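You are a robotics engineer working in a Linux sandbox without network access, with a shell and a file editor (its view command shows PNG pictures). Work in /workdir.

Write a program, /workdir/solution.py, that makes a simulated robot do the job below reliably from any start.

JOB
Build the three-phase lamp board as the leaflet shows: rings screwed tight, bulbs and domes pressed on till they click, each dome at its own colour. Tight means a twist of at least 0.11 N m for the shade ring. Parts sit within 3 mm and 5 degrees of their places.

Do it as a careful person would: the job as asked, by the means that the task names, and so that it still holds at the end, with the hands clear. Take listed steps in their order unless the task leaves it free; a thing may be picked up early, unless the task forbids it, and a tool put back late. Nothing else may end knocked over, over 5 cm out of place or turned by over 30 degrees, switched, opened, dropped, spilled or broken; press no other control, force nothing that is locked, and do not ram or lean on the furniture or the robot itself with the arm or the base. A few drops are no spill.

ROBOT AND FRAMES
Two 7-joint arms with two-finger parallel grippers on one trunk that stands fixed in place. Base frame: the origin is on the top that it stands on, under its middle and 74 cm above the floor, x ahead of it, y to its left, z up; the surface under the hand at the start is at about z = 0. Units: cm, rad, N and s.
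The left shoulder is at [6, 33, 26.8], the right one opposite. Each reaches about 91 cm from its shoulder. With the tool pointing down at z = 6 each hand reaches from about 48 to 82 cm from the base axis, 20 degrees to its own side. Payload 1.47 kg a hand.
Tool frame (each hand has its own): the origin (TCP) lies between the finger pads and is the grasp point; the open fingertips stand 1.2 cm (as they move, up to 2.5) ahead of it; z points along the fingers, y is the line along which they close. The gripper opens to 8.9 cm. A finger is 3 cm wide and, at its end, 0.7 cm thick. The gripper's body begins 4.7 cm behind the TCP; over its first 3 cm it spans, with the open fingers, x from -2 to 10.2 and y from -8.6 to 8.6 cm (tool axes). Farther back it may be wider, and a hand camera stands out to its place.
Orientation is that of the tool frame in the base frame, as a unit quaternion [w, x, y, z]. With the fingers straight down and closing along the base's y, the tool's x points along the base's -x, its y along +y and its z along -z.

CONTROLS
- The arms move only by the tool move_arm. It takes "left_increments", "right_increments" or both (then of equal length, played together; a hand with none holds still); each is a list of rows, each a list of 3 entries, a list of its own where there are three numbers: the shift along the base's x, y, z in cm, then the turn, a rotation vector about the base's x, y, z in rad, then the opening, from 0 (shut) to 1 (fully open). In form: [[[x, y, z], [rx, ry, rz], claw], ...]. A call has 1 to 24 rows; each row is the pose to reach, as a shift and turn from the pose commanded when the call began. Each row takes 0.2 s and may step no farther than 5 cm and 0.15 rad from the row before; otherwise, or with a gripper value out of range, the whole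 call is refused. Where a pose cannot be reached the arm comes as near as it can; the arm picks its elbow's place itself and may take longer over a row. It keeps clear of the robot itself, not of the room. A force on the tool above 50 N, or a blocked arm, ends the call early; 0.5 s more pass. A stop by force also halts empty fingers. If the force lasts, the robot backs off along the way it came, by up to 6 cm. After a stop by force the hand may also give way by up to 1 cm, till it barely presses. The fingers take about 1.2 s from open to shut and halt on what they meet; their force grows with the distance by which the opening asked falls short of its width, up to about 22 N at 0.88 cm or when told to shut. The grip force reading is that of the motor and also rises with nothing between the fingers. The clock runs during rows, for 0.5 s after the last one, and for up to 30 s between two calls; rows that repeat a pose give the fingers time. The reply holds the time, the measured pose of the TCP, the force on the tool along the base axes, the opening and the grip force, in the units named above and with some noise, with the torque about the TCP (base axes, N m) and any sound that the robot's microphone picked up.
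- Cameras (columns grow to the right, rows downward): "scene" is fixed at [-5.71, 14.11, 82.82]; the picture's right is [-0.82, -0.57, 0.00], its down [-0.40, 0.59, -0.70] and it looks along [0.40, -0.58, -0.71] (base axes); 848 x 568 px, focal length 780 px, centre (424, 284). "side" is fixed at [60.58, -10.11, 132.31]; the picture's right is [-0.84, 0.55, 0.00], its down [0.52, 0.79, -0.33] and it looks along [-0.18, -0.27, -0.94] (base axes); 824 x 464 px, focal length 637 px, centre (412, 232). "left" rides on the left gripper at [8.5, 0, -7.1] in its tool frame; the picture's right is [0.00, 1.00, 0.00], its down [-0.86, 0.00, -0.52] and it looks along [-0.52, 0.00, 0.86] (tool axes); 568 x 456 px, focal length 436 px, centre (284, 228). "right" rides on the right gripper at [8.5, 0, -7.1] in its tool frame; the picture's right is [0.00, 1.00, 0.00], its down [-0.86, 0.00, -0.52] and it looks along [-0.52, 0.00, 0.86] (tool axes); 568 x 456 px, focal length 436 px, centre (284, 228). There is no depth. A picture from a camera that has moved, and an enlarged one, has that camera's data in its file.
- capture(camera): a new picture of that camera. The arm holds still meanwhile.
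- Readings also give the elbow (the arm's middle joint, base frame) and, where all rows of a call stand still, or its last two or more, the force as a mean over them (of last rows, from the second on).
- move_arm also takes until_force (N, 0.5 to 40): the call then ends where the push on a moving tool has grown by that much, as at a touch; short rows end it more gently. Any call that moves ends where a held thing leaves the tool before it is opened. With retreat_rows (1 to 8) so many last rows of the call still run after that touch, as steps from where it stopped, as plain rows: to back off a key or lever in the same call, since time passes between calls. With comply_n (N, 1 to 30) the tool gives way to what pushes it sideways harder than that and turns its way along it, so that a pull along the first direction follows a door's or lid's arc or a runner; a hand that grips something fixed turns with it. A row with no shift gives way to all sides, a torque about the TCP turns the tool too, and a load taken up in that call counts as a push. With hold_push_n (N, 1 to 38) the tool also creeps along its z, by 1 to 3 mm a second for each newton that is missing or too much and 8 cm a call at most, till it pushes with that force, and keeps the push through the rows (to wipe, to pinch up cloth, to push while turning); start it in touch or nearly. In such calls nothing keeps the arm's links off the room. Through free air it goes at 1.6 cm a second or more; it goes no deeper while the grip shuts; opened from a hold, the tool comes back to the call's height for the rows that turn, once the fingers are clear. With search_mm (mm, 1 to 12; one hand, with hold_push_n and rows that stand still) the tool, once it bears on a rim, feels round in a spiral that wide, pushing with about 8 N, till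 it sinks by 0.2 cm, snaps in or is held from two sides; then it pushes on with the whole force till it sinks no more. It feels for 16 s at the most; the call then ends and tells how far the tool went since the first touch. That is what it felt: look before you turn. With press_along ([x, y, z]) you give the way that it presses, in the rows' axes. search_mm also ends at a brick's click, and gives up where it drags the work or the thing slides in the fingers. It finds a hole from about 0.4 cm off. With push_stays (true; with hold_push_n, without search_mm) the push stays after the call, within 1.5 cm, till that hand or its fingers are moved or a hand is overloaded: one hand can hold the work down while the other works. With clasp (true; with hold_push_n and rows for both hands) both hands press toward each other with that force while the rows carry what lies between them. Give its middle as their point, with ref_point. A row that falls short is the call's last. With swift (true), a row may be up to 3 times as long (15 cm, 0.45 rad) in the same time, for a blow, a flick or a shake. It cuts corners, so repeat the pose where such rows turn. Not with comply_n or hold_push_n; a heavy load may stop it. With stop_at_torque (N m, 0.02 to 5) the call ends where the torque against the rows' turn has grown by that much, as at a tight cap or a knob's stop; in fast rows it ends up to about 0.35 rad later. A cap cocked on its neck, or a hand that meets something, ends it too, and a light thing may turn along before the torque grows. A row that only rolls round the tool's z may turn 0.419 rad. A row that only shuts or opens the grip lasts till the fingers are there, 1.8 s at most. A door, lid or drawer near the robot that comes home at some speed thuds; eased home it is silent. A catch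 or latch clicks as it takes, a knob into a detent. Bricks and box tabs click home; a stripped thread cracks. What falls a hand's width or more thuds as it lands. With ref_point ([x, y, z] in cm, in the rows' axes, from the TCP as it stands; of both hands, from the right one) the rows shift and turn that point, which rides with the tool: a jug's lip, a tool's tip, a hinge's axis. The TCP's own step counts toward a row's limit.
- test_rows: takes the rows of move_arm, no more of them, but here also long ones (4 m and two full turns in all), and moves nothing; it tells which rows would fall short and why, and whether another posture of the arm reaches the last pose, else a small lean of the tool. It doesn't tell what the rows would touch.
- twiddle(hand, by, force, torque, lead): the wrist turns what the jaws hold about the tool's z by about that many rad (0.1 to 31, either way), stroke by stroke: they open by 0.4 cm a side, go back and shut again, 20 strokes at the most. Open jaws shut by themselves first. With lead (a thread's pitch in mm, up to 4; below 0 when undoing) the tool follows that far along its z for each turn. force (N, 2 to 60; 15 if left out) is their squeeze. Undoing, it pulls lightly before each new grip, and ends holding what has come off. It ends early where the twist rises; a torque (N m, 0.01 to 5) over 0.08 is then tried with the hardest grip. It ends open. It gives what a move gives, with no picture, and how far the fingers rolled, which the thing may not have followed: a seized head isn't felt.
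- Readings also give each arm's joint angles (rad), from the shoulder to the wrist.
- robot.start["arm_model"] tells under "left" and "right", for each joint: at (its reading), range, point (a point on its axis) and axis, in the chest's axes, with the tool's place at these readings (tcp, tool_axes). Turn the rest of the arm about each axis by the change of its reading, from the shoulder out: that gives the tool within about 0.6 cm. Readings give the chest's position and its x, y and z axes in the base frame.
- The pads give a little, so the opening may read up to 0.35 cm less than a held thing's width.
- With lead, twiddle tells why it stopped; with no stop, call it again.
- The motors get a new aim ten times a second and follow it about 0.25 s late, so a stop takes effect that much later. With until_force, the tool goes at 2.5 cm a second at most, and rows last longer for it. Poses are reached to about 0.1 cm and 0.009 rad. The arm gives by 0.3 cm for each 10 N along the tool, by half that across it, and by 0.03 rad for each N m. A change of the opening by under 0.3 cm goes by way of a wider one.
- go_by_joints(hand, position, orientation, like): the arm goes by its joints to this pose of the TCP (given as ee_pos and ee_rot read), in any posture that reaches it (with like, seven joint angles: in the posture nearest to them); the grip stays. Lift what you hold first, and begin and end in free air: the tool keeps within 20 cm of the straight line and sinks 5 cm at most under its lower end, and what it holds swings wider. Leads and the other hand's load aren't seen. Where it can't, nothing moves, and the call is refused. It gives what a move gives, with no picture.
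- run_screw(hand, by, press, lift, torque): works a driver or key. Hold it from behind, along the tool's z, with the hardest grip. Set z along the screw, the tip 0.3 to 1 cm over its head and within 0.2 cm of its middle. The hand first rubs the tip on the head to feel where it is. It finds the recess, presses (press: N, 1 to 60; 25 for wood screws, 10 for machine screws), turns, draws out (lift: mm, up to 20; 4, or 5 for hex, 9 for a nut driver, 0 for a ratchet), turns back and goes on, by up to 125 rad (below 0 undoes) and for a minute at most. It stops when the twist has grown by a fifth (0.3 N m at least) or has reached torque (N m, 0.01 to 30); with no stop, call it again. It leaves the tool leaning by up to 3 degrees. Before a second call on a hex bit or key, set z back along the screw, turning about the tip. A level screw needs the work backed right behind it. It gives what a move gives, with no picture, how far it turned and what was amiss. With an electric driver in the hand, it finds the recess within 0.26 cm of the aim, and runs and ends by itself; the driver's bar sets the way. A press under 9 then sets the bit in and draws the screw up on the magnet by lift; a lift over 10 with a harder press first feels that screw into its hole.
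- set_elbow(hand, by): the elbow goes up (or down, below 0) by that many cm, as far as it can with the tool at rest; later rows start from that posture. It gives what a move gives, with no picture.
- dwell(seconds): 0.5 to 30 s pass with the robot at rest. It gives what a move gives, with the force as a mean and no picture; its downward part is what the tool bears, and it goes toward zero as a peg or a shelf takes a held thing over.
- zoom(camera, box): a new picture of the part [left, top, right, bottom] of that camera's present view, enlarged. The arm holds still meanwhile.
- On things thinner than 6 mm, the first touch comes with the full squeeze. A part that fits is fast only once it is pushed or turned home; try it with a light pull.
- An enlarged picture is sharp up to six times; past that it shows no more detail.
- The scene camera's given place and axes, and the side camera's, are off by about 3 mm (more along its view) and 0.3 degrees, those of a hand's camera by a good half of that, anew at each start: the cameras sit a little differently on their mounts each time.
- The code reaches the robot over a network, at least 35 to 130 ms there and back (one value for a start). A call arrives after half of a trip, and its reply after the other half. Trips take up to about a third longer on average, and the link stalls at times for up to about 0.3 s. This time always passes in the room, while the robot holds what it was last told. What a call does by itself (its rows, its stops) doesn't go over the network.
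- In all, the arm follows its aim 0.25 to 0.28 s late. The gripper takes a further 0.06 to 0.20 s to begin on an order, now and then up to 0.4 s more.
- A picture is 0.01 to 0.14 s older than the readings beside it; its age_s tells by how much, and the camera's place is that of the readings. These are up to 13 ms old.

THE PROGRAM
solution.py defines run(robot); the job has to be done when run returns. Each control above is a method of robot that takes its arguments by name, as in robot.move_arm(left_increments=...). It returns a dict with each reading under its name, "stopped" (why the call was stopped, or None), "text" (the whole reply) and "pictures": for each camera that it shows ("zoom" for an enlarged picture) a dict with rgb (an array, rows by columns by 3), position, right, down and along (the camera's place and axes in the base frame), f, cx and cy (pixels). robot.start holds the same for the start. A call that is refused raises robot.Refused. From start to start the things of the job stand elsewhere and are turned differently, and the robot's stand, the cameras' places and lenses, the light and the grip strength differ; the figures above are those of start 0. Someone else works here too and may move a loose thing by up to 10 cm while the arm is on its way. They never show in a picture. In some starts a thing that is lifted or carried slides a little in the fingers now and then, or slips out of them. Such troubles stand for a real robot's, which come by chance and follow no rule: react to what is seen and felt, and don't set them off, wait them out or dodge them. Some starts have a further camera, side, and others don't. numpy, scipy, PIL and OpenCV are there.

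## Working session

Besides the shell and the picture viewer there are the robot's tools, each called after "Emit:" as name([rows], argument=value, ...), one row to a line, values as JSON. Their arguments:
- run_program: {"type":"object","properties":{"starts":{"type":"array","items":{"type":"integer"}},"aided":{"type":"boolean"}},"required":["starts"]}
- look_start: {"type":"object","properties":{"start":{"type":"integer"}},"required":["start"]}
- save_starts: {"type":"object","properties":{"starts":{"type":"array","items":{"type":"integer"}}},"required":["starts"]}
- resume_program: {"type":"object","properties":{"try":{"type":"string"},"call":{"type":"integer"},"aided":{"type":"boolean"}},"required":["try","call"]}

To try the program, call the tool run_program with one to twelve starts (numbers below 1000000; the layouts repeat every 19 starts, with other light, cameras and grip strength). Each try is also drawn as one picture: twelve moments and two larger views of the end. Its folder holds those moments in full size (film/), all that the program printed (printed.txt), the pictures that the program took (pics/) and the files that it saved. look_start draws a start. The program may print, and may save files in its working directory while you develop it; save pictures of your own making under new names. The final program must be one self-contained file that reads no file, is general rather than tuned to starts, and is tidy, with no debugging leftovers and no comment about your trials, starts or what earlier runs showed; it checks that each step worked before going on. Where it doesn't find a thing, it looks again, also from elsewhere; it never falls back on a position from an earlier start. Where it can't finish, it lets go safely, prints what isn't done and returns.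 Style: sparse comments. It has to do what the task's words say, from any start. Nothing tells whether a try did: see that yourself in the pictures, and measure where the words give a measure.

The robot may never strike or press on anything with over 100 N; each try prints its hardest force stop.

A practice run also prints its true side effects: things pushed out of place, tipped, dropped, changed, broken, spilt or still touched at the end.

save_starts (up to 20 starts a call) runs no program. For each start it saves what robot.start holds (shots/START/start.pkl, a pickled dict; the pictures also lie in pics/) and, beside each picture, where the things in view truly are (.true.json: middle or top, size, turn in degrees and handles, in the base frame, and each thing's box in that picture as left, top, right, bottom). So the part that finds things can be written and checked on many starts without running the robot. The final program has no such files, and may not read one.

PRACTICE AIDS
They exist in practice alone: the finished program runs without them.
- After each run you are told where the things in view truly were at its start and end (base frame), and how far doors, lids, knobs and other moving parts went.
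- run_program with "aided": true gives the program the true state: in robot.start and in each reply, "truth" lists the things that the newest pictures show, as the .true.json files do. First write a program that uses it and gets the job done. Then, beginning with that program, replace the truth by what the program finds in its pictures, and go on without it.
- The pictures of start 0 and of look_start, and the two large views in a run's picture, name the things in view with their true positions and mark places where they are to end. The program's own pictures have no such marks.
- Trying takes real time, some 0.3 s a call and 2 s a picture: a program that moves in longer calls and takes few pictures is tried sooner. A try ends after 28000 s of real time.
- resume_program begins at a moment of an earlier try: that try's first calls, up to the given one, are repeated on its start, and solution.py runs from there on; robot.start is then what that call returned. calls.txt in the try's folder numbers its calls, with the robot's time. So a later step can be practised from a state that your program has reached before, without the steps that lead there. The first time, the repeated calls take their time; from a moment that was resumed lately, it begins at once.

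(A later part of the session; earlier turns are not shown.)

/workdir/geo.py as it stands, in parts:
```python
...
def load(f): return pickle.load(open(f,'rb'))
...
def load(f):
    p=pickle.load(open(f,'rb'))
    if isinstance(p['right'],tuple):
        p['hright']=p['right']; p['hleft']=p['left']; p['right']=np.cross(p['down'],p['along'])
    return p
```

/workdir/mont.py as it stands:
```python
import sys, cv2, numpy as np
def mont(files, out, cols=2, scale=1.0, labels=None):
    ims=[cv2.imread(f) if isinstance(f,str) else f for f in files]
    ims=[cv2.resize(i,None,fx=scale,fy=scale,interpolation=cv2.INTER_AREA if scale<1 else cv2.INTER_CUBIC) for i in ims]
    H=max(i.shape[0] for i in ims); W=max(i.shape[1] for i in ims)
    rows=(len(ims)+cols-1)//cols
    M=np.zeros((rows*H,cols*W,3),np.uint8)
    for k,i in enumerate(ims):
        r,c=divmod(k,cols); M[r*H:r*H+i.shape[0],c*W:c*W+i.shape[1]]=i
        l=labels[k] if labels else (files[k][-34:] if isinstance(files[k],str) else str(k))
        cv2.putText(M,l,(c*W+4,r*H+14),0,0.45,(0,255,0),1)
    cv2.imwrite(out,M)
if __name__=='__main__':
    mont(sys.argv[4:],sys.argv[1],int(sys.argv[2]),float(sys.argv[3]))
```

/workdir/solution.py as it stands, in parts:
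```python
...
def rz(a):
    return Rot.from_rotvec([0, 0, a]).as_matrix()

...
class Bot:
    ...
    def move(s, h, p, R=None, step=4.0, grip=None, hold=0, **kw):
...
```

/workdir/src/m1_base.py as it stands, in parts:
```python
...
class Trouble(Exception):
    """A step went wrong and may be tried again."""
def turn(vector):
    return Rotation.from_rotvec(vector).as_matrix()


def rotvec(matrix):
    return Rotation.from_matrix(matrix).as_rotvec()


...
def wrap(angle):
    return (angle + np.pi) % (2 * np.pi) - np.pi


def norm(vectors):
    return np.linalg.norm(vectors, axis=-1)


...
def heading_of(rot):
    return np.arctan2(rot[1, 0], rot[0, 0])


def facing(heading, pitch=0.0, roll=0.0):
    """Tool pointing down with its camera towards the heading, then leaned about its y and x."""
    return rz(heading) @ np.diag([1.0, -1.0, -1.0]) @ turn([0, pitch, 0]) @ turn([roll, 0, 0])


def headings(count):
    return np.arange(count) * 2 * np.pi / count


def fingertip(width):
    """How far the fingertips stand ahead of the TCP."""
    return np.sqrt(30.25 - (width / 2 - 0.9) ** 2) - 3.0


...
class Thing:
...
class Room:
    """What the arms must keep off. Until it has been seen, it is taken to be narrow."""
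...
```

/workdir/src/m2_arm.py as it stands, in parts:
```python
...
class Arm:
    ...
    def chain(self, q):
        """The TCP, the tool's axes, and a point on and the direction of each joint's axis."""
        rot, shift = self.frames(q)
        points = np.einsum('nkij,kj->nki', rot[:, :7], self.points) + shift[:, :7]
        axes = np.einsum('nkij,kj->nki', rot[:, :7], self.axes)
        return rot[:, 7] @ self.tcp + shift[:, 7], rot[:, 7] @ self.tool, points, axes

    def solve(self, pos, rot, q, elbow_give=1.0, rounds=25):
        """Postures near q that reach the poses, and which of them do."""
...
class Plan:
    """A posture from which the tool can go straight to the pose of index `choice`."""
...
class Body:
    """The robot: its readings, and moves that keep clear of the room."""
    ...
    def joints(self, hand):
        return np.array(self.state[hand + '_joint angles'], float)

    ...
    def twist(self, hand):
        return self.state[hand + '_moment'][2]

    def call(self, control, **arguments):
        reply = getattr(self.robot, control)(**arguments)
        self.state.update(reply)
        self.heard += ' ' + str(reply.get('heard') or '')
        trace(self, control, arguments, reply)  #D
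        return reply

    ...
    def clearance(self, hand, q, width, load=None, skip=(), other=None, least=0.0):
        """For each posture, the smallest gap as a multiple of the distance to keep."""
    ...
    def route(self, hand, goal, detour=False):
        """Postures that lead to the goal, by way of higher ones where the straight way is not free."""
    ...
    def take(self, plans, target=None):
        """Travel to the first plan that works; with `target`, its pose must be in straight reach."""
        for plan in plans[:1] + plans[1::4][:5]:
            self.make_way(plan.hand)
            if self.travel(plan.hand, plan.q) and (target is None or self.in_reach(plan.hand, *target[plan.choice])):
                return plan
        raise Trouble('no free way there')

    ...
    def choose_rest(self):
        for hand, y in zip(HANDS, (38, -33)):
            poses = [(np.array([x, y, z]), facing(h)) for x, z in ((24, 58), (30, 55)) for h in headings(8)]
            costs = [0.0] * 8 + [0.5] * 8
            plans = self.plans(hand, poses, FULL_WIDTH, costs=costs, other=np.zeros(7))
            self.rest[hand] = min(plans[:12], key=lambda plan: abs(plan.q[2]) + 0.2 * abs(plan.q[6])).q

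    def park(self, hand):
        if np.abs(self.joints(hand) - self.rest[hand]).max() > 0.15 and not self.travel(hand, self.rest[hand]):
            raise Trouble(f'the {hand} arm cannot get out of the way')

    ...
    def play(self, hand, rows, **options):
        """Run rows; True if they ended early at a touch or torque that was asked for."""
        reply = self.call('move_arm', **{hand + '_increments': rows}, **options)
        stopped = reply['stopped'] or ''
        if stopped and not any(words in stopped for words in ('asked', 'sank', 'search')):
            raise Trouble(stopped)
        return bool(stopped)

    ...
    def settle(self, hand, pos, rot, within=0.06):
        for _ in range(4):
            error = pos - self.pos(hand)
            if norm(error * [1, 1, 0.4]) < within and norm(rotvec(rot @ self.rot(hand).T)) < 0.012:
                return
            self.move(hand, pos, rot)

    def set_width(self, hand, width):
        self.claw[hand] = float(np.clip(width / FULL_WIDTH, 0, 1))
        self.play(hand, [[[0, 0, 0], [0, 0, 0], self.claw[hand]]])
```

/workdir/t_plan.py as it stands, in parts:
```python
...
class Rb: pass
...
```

```bash
cd /workdir/src; cat > m5_job.py <<'EOF'
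# ---------------------------------------------------------------- the job

# Width between the pads, opening to come down with, height of the fingertips on the part.
GRIP = {'plate': (5.6, 7.2, -0.45), 'ring': (3.95, 5.3, 0.25), 'bulb': (2.1, 3.5, 2.3),
        'dome': (3.35, 4.8, 2.0), 'bow': (1.4, 3.4, 10.6)}
# Height of a part's underside: just over what it may first touch, and once it has been put on.
ENTRY = {'plate': 7.4, 'ring': 7.4, 'bulb': 7.4, 'dome': 10.8, 'bow': 4.9}
SEAT = {'plate': 4.0, 'ring': 4.8, 'bulb': 5.7, 'dome': 5.7, 'bow': 1.0}
CARRY = 13.2
TIGHT = 0.25
STILL = [0.0, 0.0, 0.0]
DOWN = [0.0, 0.0, -1.0]


def grasp(kind, pitch, offset, floor):
    """The tool's pose in the frame of a part whose underside is `floor` above the table."""
    width, _, height = GRIP[kind]
    if kind in ('plate', 'bow'):
        height = max(height - 0.5 * pitch, 0.1 - floor)
    rot = facing(0, pitch)
    corner = np.array([offset - min(1.5, 0.25 / np.tan(pitch + 1e-6)), 0, height])
    return corner + 1.5 * rot[:, 0] - fingertip(width) * rot[:, 2], rot


def grasp_styles(kind):
    """Cost, lean and shift along the part, the plainest first."""
    offsets = (0, 6, -6) if kind == 'plate' else (0,)
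    pitches = (0, 0.25) if kind == 'bow' else (0, 0.25, 0.5, 0.75)
    return sorted((2 * pitch + 0.1 * abs(offset), pitch, offset) for pitch in pitches for offset in offsets)


def spun(place, hold):
    """The tool's poses for a part at `place` that is held as `hold`, over the part's symmetries."""
    spins = [rz(angle) for angle in headings(2 if place.kind in ('plate', 'bow') else 24)]
    return [(place.at(spin @ hold[0]), place.rot @ spin @ hold[1]) for spin in spins]


def load_balls(kind, hold):
    """Balls round a held part, in the tool frame."""
    if kind == 'plate':
        balls = [(x, y, 0.2, 1.5) for x in np.linspace(-10, 10, 9) for y in (-1.5, 1.5)]
    elif kind == 'bow':
        balls = [(x, 0, z, 0.8) for x in (-BOW_SPAN, BOW_SPAN) for z in np.linspace(0.8, BOW_BAR, 6)]
    else:
        radius = SOLIDS[kind][0][3]
        balls = [(0, 0, z, radius) for z in (0.7 * radius, max(0.7 * radius, HEIGHT[kind] - radius))]
    balls = np.array(balls)
    return np.c_[(balls[:, :3] - hold[0]) @ hold[1], balls[:, 3], [0.5] * len(balls)]


class Job:
    def __init__(self, robot):
        self.room = Room()
        self.body = Body(robot, self.room)
        self.eyes = Eyes(self.body, self.room)
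        self.fitted = {}
        self.hand = 'right'

    @property
    def board(self):
        return self.room.all('board')[0]

    def seat(self, kind, place):
        return Thing(kind, self.board.at([place, 0, SEAT[kind]]), self.board.rot)

    def watch_board(self, hand):
        """Measure the board again; True if it stood where it was thought to."""
        before = self.board.at([[-10, 0, 0], [10, 0, 0]])
        if not self.eyes.refine(self.board, hand):
            raise Trouble('the board is not in view')
        for (kind, place), thing in self.fitted.items():
            thing.pos, thing.rot = self.board.at([place, 0, thing.pos[2]]), self.board.rot
        return norm(self.board.at([[-10, 0, 0], [10, 0, 0]]) - before).max() < 1.5

    def loose(self, kind, colour):
        return [thing for thing in self.room.all(kind)
                if thing not in self.fitted.values() and thing.colour == colour]

    # -- picking up

    def seat_plans(self, hand, seat, hold, other=None):
        poses = spun(seat, hold)
        stops = [(pos + max(0.0, BOARD_TOP + 0.9 - pos[2] + fingertip(3) + 1.5 * abs(rot[2, 0])) * UP, rot)
                 for pos, rot in poses] if seat.kind == 'plate' else poses
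        if seat.kind == 'bow':
            stops = [(pos + 1.5 * UP, rot) for pos, rot in poses]
        rise = CARRY - seat.pos[2] - (stops[0][0][2] - poses[0][0][2])
        plans = self.body.plans(hand, stops, GRIP[seat.kind][0] + 0.8, rise, load_balls(seat.kind, hold), other=other)
        return plans, stops

    def choose_grasp(self, thing, seat):
        """The hand and grasp that suit both the part's place and its seat."""
        best = None
        for cost, pitch, offset in grasp_styles(thing.kind):
            if best and best[0] > 3.4 - cost:
                break
            hold = grasp(thing.kind, pitch, offset, thing.pos[2])
            poses = spun(thing, hold)
            costs = [self.eyes.crowding(thing, pos, rot, GRIP[thing.kind][1]) for pos, rot in poses]
            for hand in HANDS:
                other = self.body.rest[OTHER[hand]]
                picks = self.body.plans(hand, poses, GRIP[thing.kind][1], CARRY - thing.pos[2],
                                        skip=[thing], costs=costs, other=other)
                puts = picks and self.seat_plans(hand, seat, hold, other)[0]
                if puts:
                    score = min(picks[0].score, puts[0].score) - cost
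                    if best is None or score > best[0]:
                        best = score, picks, poses, hold
        if best is None:
            raise Trouble(f'the {thing.kind} cannot be reached')
        print('  grasp', thing.kind, thing.pos, best[1][0].hand, round(best[0], 1), best[3][0], np.round(best[1][0].q, 2))  #D
        return best[1:]

    def pick(self, thing, seat):
        """Take a part up to carrying height; gives the hand and the tool's pose in the part's frame."""
        body = self.body
        width, opening, _ = GRIP[thing.kind]
        for _ in range(4):
            plans, poses, hold = self.choose_grasp(thing, seat)
            hand = self.hand = plans[0].hand
            self.eyes.calibrate(hand)
            body.set_width(hand, opening)
            choice = body.take(plans, poses).choice
            if not self.eyes.refine(thing, hand):
                self.room.things.remove(thing)
                raise Trouble(f'the {thing.kind} is not where it was')
            pos, rot = min(spun(thing, hold), key=lambda pose: norm(rotvec(pose[1] @ poses[choice][1].T)))
            if norm(pos - poses[choice][0]) < 1.0 and norm(rotvec(rot @ poses[choice][1].T)) < 0.15:
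                break
        else:
            raise Trouble(f'the {thing.kind} keeps moving')
        above = HEIGHT[thing.kind] - GRIP[thing.kind][2] + 0.8
        body.move(hand, pos + above * UP, rot)
        body.settle(hand, pos + above * UP, rot, 0.12)
        if body.move(hand, pos, rot, step=0.4, until_force=5) and body.pos(hand)[2] > pos[2] + 0.25:
            raise Trouble(f'the fingers met something beside the {thing.kind}')
        body.set_width(hand, 0)
        if abs(body.width(hand) - width) > 0.3:
            raise Trouble(f'the fingers did not close on the {thing.kind}')
        tool_pos, tool_rot = body.pos(hand), body.rot(hand)
        thing.pos = thing.pos + tool_rot[:, 1] * ((tool_pos - thing.pos) @ tool_rot[:, 1])
        thing.rot = turn(np.cross(thing.rot[:, 2], tool_rot[:, 1]) * -(thing.rot[:, 2] @ tool_rot[:, 1])) @ rz(
            heading_of(tool_rot))
        hold = (tool_pos - thing.pos) @ thing.rot, thing.rot.T @ tool_rot
        self.room.things.remove(thing)
        body.load[hand] = load_balls(thing.kind, hold)
        body.move(hand, tool_pos + 1.5 * UP, tool_rot, step=0.5)
        body.move(hand, tool_pos + (CARRY - thing.pos[2]) * UP, tool_rot)
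        return hand, self.eyes.held(thing, hand, hold)

    # -- putting on

    def bring(self, thing, place, hand, hold):
        """Carry the part over its seat; gives the tool's pose with the part on the seat."""
        for _ in range(4):
            plans, stops = self.seat_plans(hand, self.seat(thing.kind, place), hold)
            self.body.take(plans, stops)
            if self.watch_board(hand):
                break
        else:
            raise Trouble('the board keeps moving')
        hold = self.eyes.held(thing, hand, hold)
        now = self.body.rot(hand)
        return min(spun(self.seat(thing.kind, place), hold), key=lambda pose: norm(rotvec(pose[1] @ now.T))), hold

    def insert(self, thing, hand, pos, rot):
        """Lower the part onto its seat, feeling for the way where it catches."""
        body, kind = self.body, thing.kind
        entry = pos + (ENTRY[kind] - SEAT[kind]) * UP
        body.move(hand, entry, rot, step=1.0)
        body.settle(hand, entry, rot)
        note(self, thing, hand, 'entry')  #D
        if kind == 'dome':
            entry = pos + (HOLDER_TOP + 0.4 - SEAT[kind]) * UP
            if not body.move(hand, entry, rot, step=0.3, until_force=3):
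                body.settle(hand, entry, rot)
        slack = {'plate': 1.1, 'bow': 2.0}.get(kind, 0.45)
        depth = 1.0 if kind == 'bow' else -0.4
        for _ in range(3):
            body.move(hand, np.r_[body.pos(hand)[:2], pos[2] + depth], rot, step=0.2, until_force=3)
            note(self, thing, hand, f'touch {body.pos(hand) - pos}')  #D
            if body.pos(hand)[2] - pos[2] < slack:
                break
            body.play(hand, [[STILL, STILL, 0]] * 2, hold_push_n=8, search_mm=4, press_along=DOWN)
            note(self, thing, hand, f'search {body.pos(hand) - pos}')  #D
            if body.pos(hand)[2] - pos[2] < slack:
                break
        else:
            raise Trouble(f'the {kind} does not go on')
        if kind in ('bulb', 'dome'):
            for push in (11, 16):
                body.play(hand, [[STILL, STILL, 0]] * 5, hold_push_n=push, press_along=DOWN)
                note(self, thing, hand, f'push {body.pos(hand) - pos}')  #D
                if 'snap' in body.heard:
                    break
            body.move(hand, body.pos(hand) + 0.4 * UP)

    def let_go(self, hand, kind):
        body = self.body
        body.load[hand] = None
        body.set_width(hand, GRIP[kind][0] + 1.0)
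        body.move(hand, body.pos(hand) + 2 * UP, step=0.7)
        body.move(hand, body.pos(hand) + (CARRY - SEAT[kind] - 2) * UP)

    def fit(self, kind, place):
        colour = self.eyes.labels[place] if kind == 'dome' else ''
        if not self.loose(kind, colour):
            self.eyes.survey()
        seat = self.seat(kind, place)
        things = sorted(self.loose(kind, colour), key=lambda thing: norm(thing.pos - seat.pos))
        if not things:
            raise Trouble(f'no {colour} {kind} is in sight')
        thing = things[0]
        hand, hold = self.pick(thing, seat)
        (pos, rot), hold = self.bring(thing, place, hand, hold)
        self.body.heard = ''
        self.insert(thing, hand, pos, rot)
        self.let_go(hand, kind)
        thing.pos, thing.rot = self.seat(kind, place).pos, self.board.rot
        self.fitted[kind, place] = thing
        self.room.things.append(thing)
        self.watch_board(hand)
        note(self, thing, hand, 'done ' + self.body.heard)  #D

    # -- screwing

    def plan_strokes(self, ring):
        """Hand, posture over the ring and length of a clockwise stroke from there."""
        body, best = self.body, None
        poses = [(ring.pos * [1, 1, 0] + 7.25 * UP, facing(heading)) for heading in headings(8)]
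        for hand in (self.hand, OTHER[self.hand]):
            arm, other = body.arms[hand], body.rest[OTHER[hand]]
            for plan in body.plans(hand, poses, 5.0, 8.0, skip=[ring], other=other)[:8]:
                pos, rot = poses[plan.choice]
                low = np.repeat(arm.solve(pos[None], rot[None], plan.q[None])[0], 58, 0)
                low[:, 6] = arm.sign * np.linspace(-2.85, 2.85, 58)
                gap = body.clearance(hand, low, 5.0, skip=[ring], other=other)
                high = np.c_[np.tile(plan.q[:6], (58, 1)), low[:, 6]]
                gap = np.minimum(gap, body.clearance(hand, high, 5.0, other=other))
                for steps in (19, 14, 9):
                    worst = np.lib.stride_tricks.sliding_window_view(np.minimum(gap, 2.0), steps + 2).min(1)
                    first = np.argmax(worst - 0.02 * np.abs(high[:len(worst), 6] - body.joints(hand)[6]))
                    score = worst[first] + 0.1 * steps + 0.5 * plan.score + 0.4 * (hand == self.hand)
                    if worst[first] > 1 and (best is None or score > best[0]):
                        best = score, hand, high[first], 0.1 * steps
        if best is None:
            raise Trouble('there is no room to turn the ring')
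        return best[1:]

    def tighten(self, place):
        body, ring = self.body, self.fitted['ring', place]
        for _ in range(3):
            hand, q, stroke = self.plan_strokes(ring)
            self.hand = hand
            self.eyes.calibrate(hand)
            body.set_width(hand, 5.0)
            body.take([Plan(hand, 0, q, 0)])
            if self.watch_board(hand):
                break
        else:
            raise Trouble('the board keeps moving')
        pos, rot = self.board.at([place, 0, 7.25]), facing(heading_of(body.rot(hand)))
        body.move(hand, pos + 2.6 * UP, rot)
        body.settle(hand, pos + 2.6 * UP, rot, 0.1)
        if body.move(hand, pos, rot, step=0.4, until_force=4):
            raise Trouble('the fingers do not get down beside the ring')
        count = int(np.ceil(stroke / 0.08))
        turned, seated = 0.0, False
        while turned < 20:
            body.settle(hand, pos, rot, 0.1)
            body.set_width(hand, 0)
            if not 3.7 < body.width(hand) < 4.2:
                raise Trouble('the fingers did not close on the ring')
            if seated and self.snug(hand, stroke):
                note(self, ring, hand, f'tight {turned:.1f}')  #D
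                ring.pos[2] = 4.4
                self.let_go(hand, 'ring')
                return
            if not seated:
                rows = [[STILL, [0, 0, -stroke * k / count], 0] for k in range(1, count + 1)]
                seated = body.play(hand, rows, hold_push_n=6, stop_at_torque=0.12)
            else:
                seated = False
            turned += wrap(heading_of(rot) - heading_of(body.rot(hand)))
            note(self, ring, hand, f'stroke {turned:.1f} {seated}')  #D
            body.set_width(hand, 5.0)
            body.move(hand, pos, rot)
        raise Trouble('the ring does not get tight')

    def snug(self, hand, room):
        """Turn on in small steps, pressing so that the board stays put; True once the twist is there."""
        body, firm = self.body, 0
        for _ in range(int(room / 0.05)):
            body.play(hand, [[STILL, [0, 0, -0.05], 0]] * 2, hold_push_n=9)
            print('     snug', body.twist(hand), body.pos(hand), body.width(hand))  #D
            firm = firm + 1 if body.twist(hand) > TIGHT - 0.06 else 0
            if body.pos(hand)[2] < 6.9:
                return False
            if firm >= 2 and body.twist(hand) > TIGHT:
                return True
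        return False

    # -- the whole

    def recover(self):
        body = self.body
        for hand in HANDS:
            if body.load[hand] is not None or body.pos(hand)[2] < 16:
                body.load[hand] = None
                body.set_width(hand, min(FULL_WIDTH, body.width(hand) + 1.2))
                body.move(hand, body.pos(hand) + 10 * UP)
        self.eyes.survey()

    def build(self):
        self.eyes.survey()
        steps = [(self.fit, 'plate', 0.0)]
        for place in HOLDERS:
            steps += [(self.fit, 'ring', place), (self.tighten, place)]
        steps += [(self.fit, kind, place) for kind in ('bulb', 'dome') for place in HOLDERS]
        steps += [(self.fit, 'bow', 0.0)]
        for step, *arguments in steps:
            for _ in range(3):
                try:
                    print('STEP', step.__name__, arguments, self.body.state['time'])  #D
                    step(*arguments)
                    break
                except Trouble as trouble:
                    print('Trying again:', trouble)
                    note(self, None, self.hand, 'trouble')  #D
                    self.recover()
            else:
                print('Not done:', step.__name__, arguments)
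                return
        self.body.park(self.hand)
        print('Done.')


def run(robot):
    Job(robot).build()
EOF
cat > dev_truth.py <<'EOF'
import pickle, time
np.set_printoptions(precision=2, suppress=True, linewidth=170)
KIND = {'lamp board': 'board', 'front plate': 'plate', 'shade ring': 'ring', 'push-in bulb': 'bulb', 'guard bow': 'bow',
        'guard stand': 'stand', 'red lamp dome': 'dome', 'blue lamp dome': 'dome', 'yellow lamp dome': 'dome'}
DEV = {'n': 0, 'calls': 0, 'dump': True, 'truth': []}


def trace(body, control, arguments, reply):
    DEV['calls'] += 1
    extra = {k: v for k, v in reply.items() if v and not k.startswith(
        ('left_', 'right_', 'chest', 'time', 'text', 'pictures', 'truth', 'stops so far')) and 'joints allow' not in k}
    if 'stopped' in extra and ('as much as was asked' in extra['stopped'] or 'amount asked' in extra['stopped']):
        del extra['stopped']
    if extra:
        print(f'      [{DEV["calls"]}] {control}', extra)
    if control == 'go_by_joints':
        hand = arguments['hand']
        last = DEV.get(hand)
        if last is not None:
            DEV.setdefault('swings', []).append((reply['time'] - DEV['time'], *(body.joints(hand) - last), np.abs(body.joints(hand) - arguments['like']).max()))
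            np.save('swings.npy', np.array(DEV['swings']))
    if 'left_joint angles' in reply:
        for hand in HANDS:
            DEV[hand] = body.joints(hand)
    if 'time' in reply:
        DEV['time'] = reply['time']


def dump(body, picture, camera, tag, truth, **more):
    DEV['n'] += 1
    if truth is not None:
        DEV['truth'] = truth
    if DEV['dump']:
        record = dict(picture, png=cv2.imencode('.png', picture['rgb'])[1], rgb=None, camera=camera, tag=tag, truth=truth,
                      hands={h: (body.pos(h), body.rot(h), body.width(h), body.joints(h)) for h in HANDS}, **more)
        pickle.dump(record, open(f'd{DEV["n"]:03d}_{tag}.pkl', 'wb'))


def as_thing(t):
    return Thing(KIND[t['name']], np.array([*t['centre'][:2], t['centre'][2] - t['size'][2] / 2 if t['tilt'] < 20 else 0]),
                 rz(np.radians(t['yaw'])), t['name'].split()[0] if 'dome' in t['name'] else '')


def note(job, thing, hand, words):
    body = job.body
    line = ''
    if 'truth' in body.robot.start:
        reply = body.robot.capture(camera=hand)
        DEV['calls'] += 1
        if not words.startswith(('stroke', 'touch', 'push', 'search')):
            dump(body, reply['pictures'][hand], hand, words.split()[0] + '_' + (thing.kind if thing else ''), reply['truth'])
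        near = [t for t in reply['truth'] if thing is not None and KIND.get(t['name']) == thing.kind]
        near = sorted(near, key=lambda t: norm(t['centre'] - body.pos(hand)))[:1]
        line = str([(t['centre'], t['yaw'], t['tilt'], t['foot_top_z'][0]) for t in near + [t for t in reply['truth'] if t['name'] == 'lamp board']])
    print(f'    [{DEV["calls"]}] {words} F={body.state[hand + "_wrist_force"]} Mz={body.twist(hand)} w={body.width(hand)} z={body.pos(hand)[2]}', line)


EOF
cat > dev_eyes.py <<'EOF'
def view_poses(target, distance, pitches, count=12):
    rots = [facing(heading, pitch) for pitch in pitches for heading in headings(count)]
    return [(target - rot @ (CAMERA_AT + distance * CAMERA_ALONG), rot) for rot in rots]


class Eyes:
    def __init__(self, body, room):
        self.body, self.room = body, room
        self.calibrated = set()
        self.labels = {-6.0: 'red', 0.0: 'yellow', 6.0: 'blue'}
        self.surveyed = False

    def shoot(self, camera, tag, box=None, **more):
        reply = self.body.call('capture', camera=camera) if box is None else self.body.call('zoom', camera=camera, box=box)
        dump(self.body, list(reply['pictures'].values())[0], camera, tag, reply['truth'], **more)
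        return reply['truth']

    def view(self, hand, target, distance, tag):
        poses = view_poses(np.array(target, float), distance, (0.54, 0.3))
        costs = [0.5 * abs(rot[1, 0]) + 3 * (0.52 - rot[2, 0]) for _, rot in poses]
        self.body.take(self.body.plans(hand, poses, FULL_WIDTH, costs=costs))
        return self.shoot(hand, tag)

    def survey(self):
        body, room = self.body, self.room
        if not self.surveyed:
            body.choose_rest()
        body.set_width('right', FULL_WIDTH)
        truth = self.view('right', (30, -28, 0), 52, 'survey')
        if not self.surveyed:
            leaf = [t for t in truth + body.robot.start['truth'] if t['name'] == 'lamp board leaflet']
            bow = [t for t in truth + body.robot.start['truth'] if t['name'] == 'guard bow']
            room.right_edge = bow[0]['centre'][1] - 6 if bow else -75
            room.right_edge = min(room.right_edge, -41)
            if leaf:
                c = leaf[0]['centre']
                room.leaflets = [(c[1] - 21, c[1] + 21, c[0] - 9.65), (c[1] + 36, c[1] + 80, c[0] - 9.65)]
                room.far_wall = c[0] + 10
            else:
                room.leaflets = [(-70, -28, 53), (-13, 30, 53)]; room.far_wall = 73
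        e = room.right_edge
        for target in ((20, e + 20), (42, e + 18), (42, e + 48), (18, e + 50)):
            truth = truth + self.view('right', (*target, 0), 42, 'survey')
        if not self.surveyed:
            self.shoot('scene', 'scene')
        found = {}
        for t in truth:
            if t['name'] in KIND:
                found[t['name'], round(t['centre'][0]), round(t['centre'][1])] = as_thing(t)
        keep = [t for t in room.things if t.kind == 'board' or (t.pos[2] > 3 or t.kind == 'bow' and t.pos[2] > 0.7)]
        room.things[:] = keep + [t for t in found.values() if t.pos[2] < 3 and not (t.kind == 'board' and keep)]
        self.surveyed = True
        print('  survey', e, room.leaflets, [(t.kind, t.pos) for t in room.things])

    def calibrate(self, hand):
        if hand in self.calibrated:
            return
        self.calibrated.add(hand)
        body, board = self.body, self.room.all('board')[0]
        body.set_width(hand, FULL_WIDTH)
        used = []
        for pitch, distance in ((0.0, 21), (0.45, 22), (0.0, 26), (0.2, 20)):
            poses = view_poses(board.at([0, 0, 6]), distance, [pitch])
            costs = [sum(1.5 * np.cos(heading_of(rot) - h) for h in used) + abs(rot[:, 0] @ board.rot[:, 0]) for _, rot in poses]
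            plans = body.plans(hand, poses, FULL_WIDTH, costs=costs, other=body.rest[OTHER[hand]])
            if plans:
                used.append(heading_of(poses[body.take(plans).choice][1]))
                self.shoot(hand, 'calib')

    def crowding(self, thing, pos, rot, opening):
        return 0.0

    def refine(self, thing, hand):
        truth = self.shoot(hand, 'refine_' + thing.kind, guess=(thing.kind, thing.pos, thing.rot, thing.colour))
        near = [as_thing(t) for t in truth if KIND.get(t['name']) == thing.kind]
        near = [t for t in near if t.colour == thing.colour and norm(t.pos - thing.pos) < 12 and t.pos[2] < 3]
        if not near:
            return False
        best = min(near, key=lambda t: norm(t.pos - thing.pos))
        if norm(best.pos - thing.pos) > 0.5:
            print('   MOVED', thing.kind, thing.pos, best.pos, heading_of(thing.rot), heading_of(best.rot))
        thing.pos, thing.rot = best.pos, best.rot
        if thing.kind == 'board':
            thing.pos[2] = 0
        return True

    def held(self, thing, hand, hold):
        body = self.body
        rot = body.rot(hand) @ hold[1].T
        guess = Thing(thing.kind, body.pos(hand) - rot @ hold[0], rot)
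        truth = self.shoot(hand, 'held_' + thing.kind, guess=(thing.kind, guess.pos, guess.rot, thing.colour))
        if thing.kind in ('ring', 'bulb', 'dome'):
            self.shoot(hand, 'heldz_' + thing.kind, box=[124, 199, 444, 456], guess=(thing.kind, guess.pos, guess.rot, thing.colour))
        near = [t for t in truth if KIND.get(t['name']) == thing.kind]
        if not near:
            raise Trouble('not in the hand')
        t = min(near, key=lambda t: norm(t['centre'] - guess.pos))
        error = np.array(t['centre']) - guess.at([0, 0, HEIGHT[thing.kind] / 2])
        print('    held', thing.kind, 'error in tool', error @ body.rot(hand), 'tilt', t['tilt'], 'w', body.width(hand))
        if norm(error) > 0.15:
            return hold[0] - error @ rot, hold[1]
        return hold


EOF
cd /workdir; cat > build.py <<'EOF'
import sys,re
mode=sys.argv[1]
files={'truth':'m1_base dev_truth m2_arm dev_eyes m5_job','dev':'m1_base dev_truth m2_arm m3_fit m4_eyes m5_job','final':'m1_base m2_arm m3_fit m4_eyes m5_job'}[mode].split()
s=''.join(open(f'src/{f}.py').read() for f in files)
if mode=='final':
    s='\n'.join(l for l in s.split('\n') if not l.rstrip().endswith('#D'))
if 'nodump' in sys.argv: s=s.replace("'dump': True","'dump': False")
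open('solution.py','w').write(s); compile(s,'solution.py','exec'); print(len(s.split('\n')),'lines')
EOF
python3 build.py truth
```

```text
982 lines
```

Emit:
run_program(starts=[3], aided=true)

```text
start 3: the program crashed; ended at 12 s after 5 calls; force stops 0; side effects: none; picture: runs/018_start3/film.png
truly, at the start (base frame, cm): lamp board middle [35.1, -22.0, 3.5], turned -94.0 degrees; front plate middle [19.7, -18.5, 1.4], turned -87.0 degrees; guard bow middle [34.2, -40.5, 6.6], turned -10.0 degrees; shade ring middle [12.5, -7.6, 0.6], turned -9.0 degrees; push-in bulb middle [50.7, -12.7, 2.3], turned -117.0 degrees; red lamp dome middle [40.2, 8.6, 2.9], turned 128.0 degrees; shade ring middle [28.1, -1.8, 0.6], turned 53.0 degrees; push-in bulb middle [50.5, -18.1, 2.3], turned -95.0 degrees; yellow lamp dome middle [55.0, 8.1, 2.9], turned -153.0 degrees; shade ring middle [46.1, 1.2, 0.6], turned -117.0 degrees; push-in bulb middle [43.2, -22.2, 2.3], turned 180.0 degrees; blue lamp dome middle [22.3, 5.1, 2.9], turned -99.0 degrees; guard stand middle [34.2, -40.5, 1.8], turned -10.0 degrees; lamp board leaflet middle [63.4, -19.5, 13.3], turned -90.0 degrees; bulb block middle [45.6, -17.3, 0.7], turned -85.0 degrees; fan regulator middle [45.0, 24.3, 2.0], turned -90.0 degrees
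truly, at the end (base frame, cm): lamp board middle [35.1, -22.0, 3.5], turned -94.0 degrees; front plate middle [19.7, -18.5, 1.4], turned -87.0 degrees; guard bow middle [34.2, -40.5, 6.6], turned -10.0 degrees; shade ring middle [12.5, -7.6, 0.6], turned -9.0 degrees; push-in bulb middle [50.7, -12.7, 2.3], turned -117.0 degrees; red lamp dome middle [40.2, 8.6, 2.9], turned 128.0 degrees; shade ring middle [28.1, -1.8, 0.6], turned 53.0 degrees; push-in bulb middle [50.5, -18.1, 2.3], turned -95.0 degrees; yellow lamp dome middle [55.0, 8.1, 2.9], turned -153.0 degrees; shade ring middle [46.1, 1.2, 0.6], turned -117.0 degrees; push-in bulb middle [43.2, -22.2, 2.3], turned 180.0 degrees; blue lamp dome middle [22.3, 5.1, 2.9], turned -99.0 degrees; guard stand middle [34.2, -40.5, 1.8], turned -10.0 degrees; plate rest middle [19.7, -18.5, 0.6], turned -87.0 degrees
      [5] go_by_joints {'stopped': 'stopped (right hand): the arm was blocked (forearm on something outside); the commanded pose is now the measured one', 'stopped (right hand)': 'the arm was blocked (forearm on something outside); the commanded pose is now the measured one'}
Traceback (most recent call last):
  File "solution.py", line 981, in run
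    Job(robot).build()
    ~~~~~~~~~~~~~~~~^^
  File "solution.py", line 957, in build
    self.eyes.survey()
    ~~~~~~~~~~~~~~~~^^
  File "solution.py", line 567, in survey
    truth = self.view('right', (30, -28, 0), 52, 'survey')
  File "solution.py", line 559, in view
    self.body.take(self.body.plans(hand, poses, FULL_WIDTH, costs=costs))
    ~~~~~~~~~~~~~~^^^^^^^^^^^^^^^^^^^^^^^^^^^^^^^^^^^^^^^^^^^^^^^^^^^^^^^
  File "solution.py", line 484, in take
    if self.travel(plan.hand, plan.q) and (target is None or self.in_reach(plan.hand, *target[plan.choice])):
       ~~~~~~~~~~~^^^^^^^^^^^^^^^^^^^
  File "solution.py", line 456, in travel
    self.swing(hand, q)
    ~~~~~~~~~~^^^^^^^^^
  File "solution.py", line 476, in swing
    raise Trouble(reply['stopped'])
<run_path>.Trouble: stopped (right hand): the arm was blocked (forearm on something outside); the commanded pose is now the measured one
```

View /workdir/runs/018_start3/film.png

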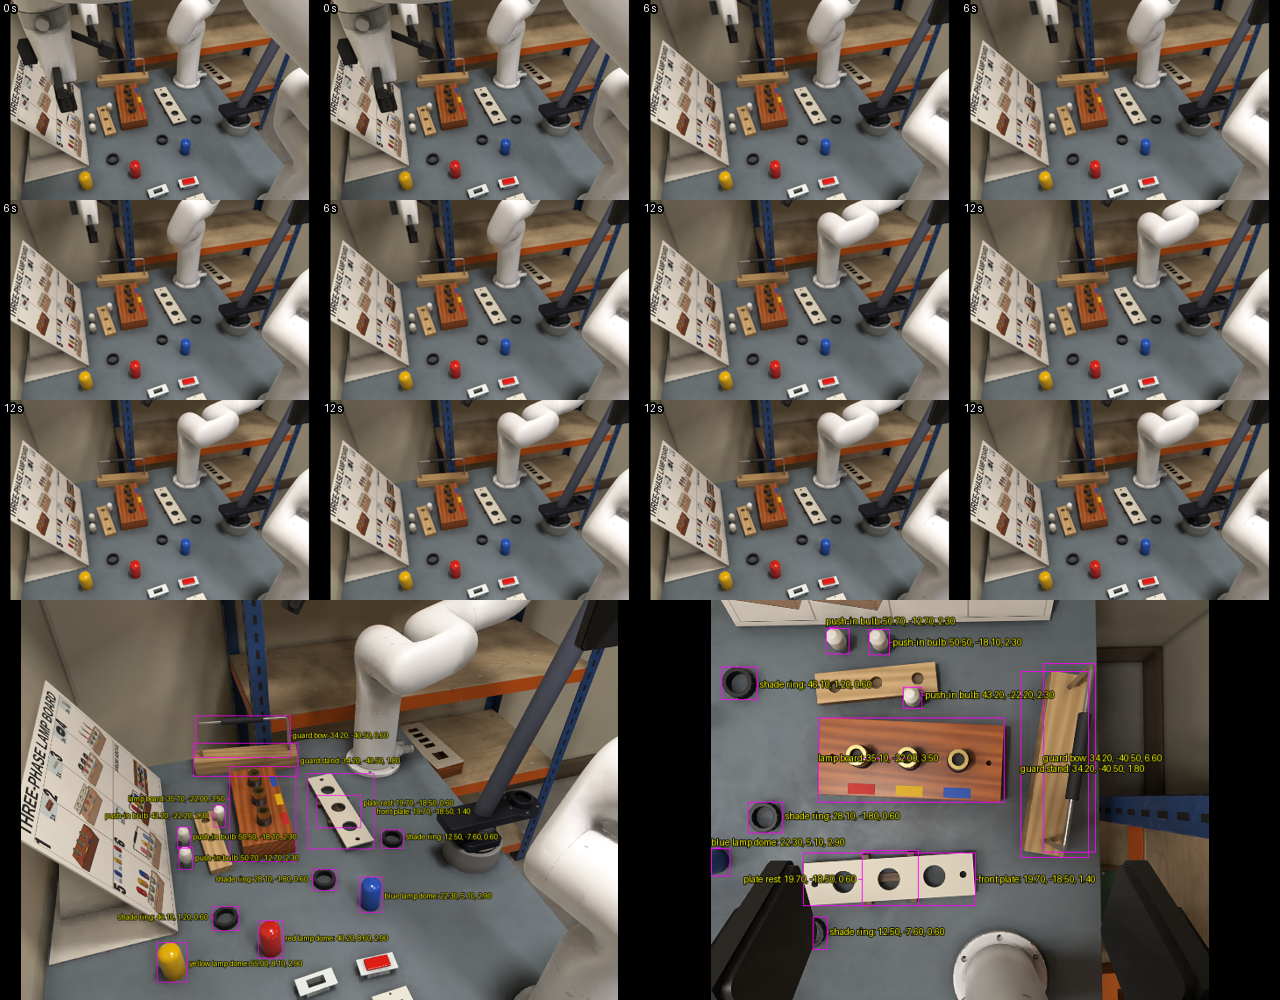

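```bash
cd /workdir; cat runs/018_start3/calls.txt; python3 -c "
import numpy as np; np.set_printoptions(precision=2,suppress=True); print(np.load('runs/018_start3/swings.npy'))
import pickle; s=pickle.load(open('shots/3/start.pkl','rb')); print(s['right_joint angles'],s['left_joint angles'])"; wc -l src/*.py
```

```text
1 0.9 s move_arm
2 3.8 s go_by_joints
3 5.9 s go_by_joints
4 8.5 s go_by_joints
5 11.5 s go_by_joints
[[ 2.9  -0.19 -0.35 -0.2  -0.03  0.03  0.38  1.18  0.03]
 [ 2.1  -0.26 -0.36 -0.15 -0.02  0.04  0.37  1.17  0.01]
 [ 2.6   0.18 -0.49 -0.28  0.13  0.09  0.16 -1.59  0.03]
 [ 3.    0.93 -0.37 -0.38  0.17 -0.4  -0.04 -0.99  0.81]]
[-0.99, -0.454, 0.768, 2.208, 0.323, 1.286, 2.773] [0.173, 0.183, 0.347, 1.449, -0.063, 1.52, -2.623]
  104 src/dev_eyes.py
   57 src/dev_truth.py
  143 src/m1_base.py
  338 src/m2_arm.py
  339 src/m5_job.py
  981 total
```

```bash
cd /workdir; cat > t2.py <<'EOF'
exec(open('t_plan.py').read().split("if __name__")[0]); exec(open('src/dev_eyes.py').read())
r=Rb(); r.start=pickle.load(open('shots/3/start.pkl','rb')); room=Room(); b=Body(r,room); b.choose_rest(); print(b.rest)
poses = view_poses(np.array([30,-28,0.]), 52, (0.54, 0.3))
costs = [0.5 * abs(rot[1, 0]) + 3 * (0.52 - rot[2, 0]) for _, rot in poses]
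pl=b.plans('right',poses,8.89,costs=costs)
for p in pl[:4]: print(p.q,p.score,poses[p.choice][0])
b.state['left_joint angles']=b.rest['left']
path=b.route('right',pl[0].q); print(path)
arm=b.arms['right']
for q in path+[np.array([0.12,-1.31,0.11,2.51,0.01,1.41,0.19])]:
    t,R,P,A=arm.chain(q[None]); print(q,t,P[0,3],P[0,4])
EOF
python3 t2.py; ls runs/018_start3/film; python3 mont.py v/m1.png 3 0.8 runs/005_start3/room?.png
```

```text
{'left': array([-0.27, -0.53,  0.  ,  1.4 , -0.  ,  2.27, -0.27]), 'right': array([-1.43, -0.73,  0.38,  1.36,  0.39,  2.44, -0.06])}
[-0.7  -1.46  0.23  2.47  0.54  1.63 -0.45] 3.3551842884852414 [ 26.53 -28.    41.54]
[-0.98 -0.44  1.    1.69  0.07  2.16  2.53] 3.007358808246274 [ 33.   -26.27  41.54]
[-1.01 -0.83  0.93  1.82  0.12  2.03  1.82] 2.872981207920481 [ 31.73 -25.    41.54]
[-0.84 -1.    0.49  2.21  0.55  1.58 -0.42] 2.7039475900270427 [ 36.51 -28.    41.17]
[array([-0.7 , -1.46,  0.23,  2.47,  0.54,  1.63, -0.45])]
[-0.7  -1.46  0.23  2.47  0.54  1.63 -0.45] [[ 26.53 -28.    41.54]] [-15.04 -13.64  35.11] [  7.99 -24.71  59.2 ]
[ 0.12 -1.31  0.11  2.51  0.01  1.41  0.19] [[ 26.72 -28.05  41.48]] [-20.84 -35.64  39.39] [  7.67 -29.27  58.87]
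00_0s.png
01_0s.png
02_6s.png
03_6s.png
04_6s.png
05_6s.png
06_12s.png
07_12s.png
08_12s.png
09_12s.png
10_12s.png
11_12s.png
```

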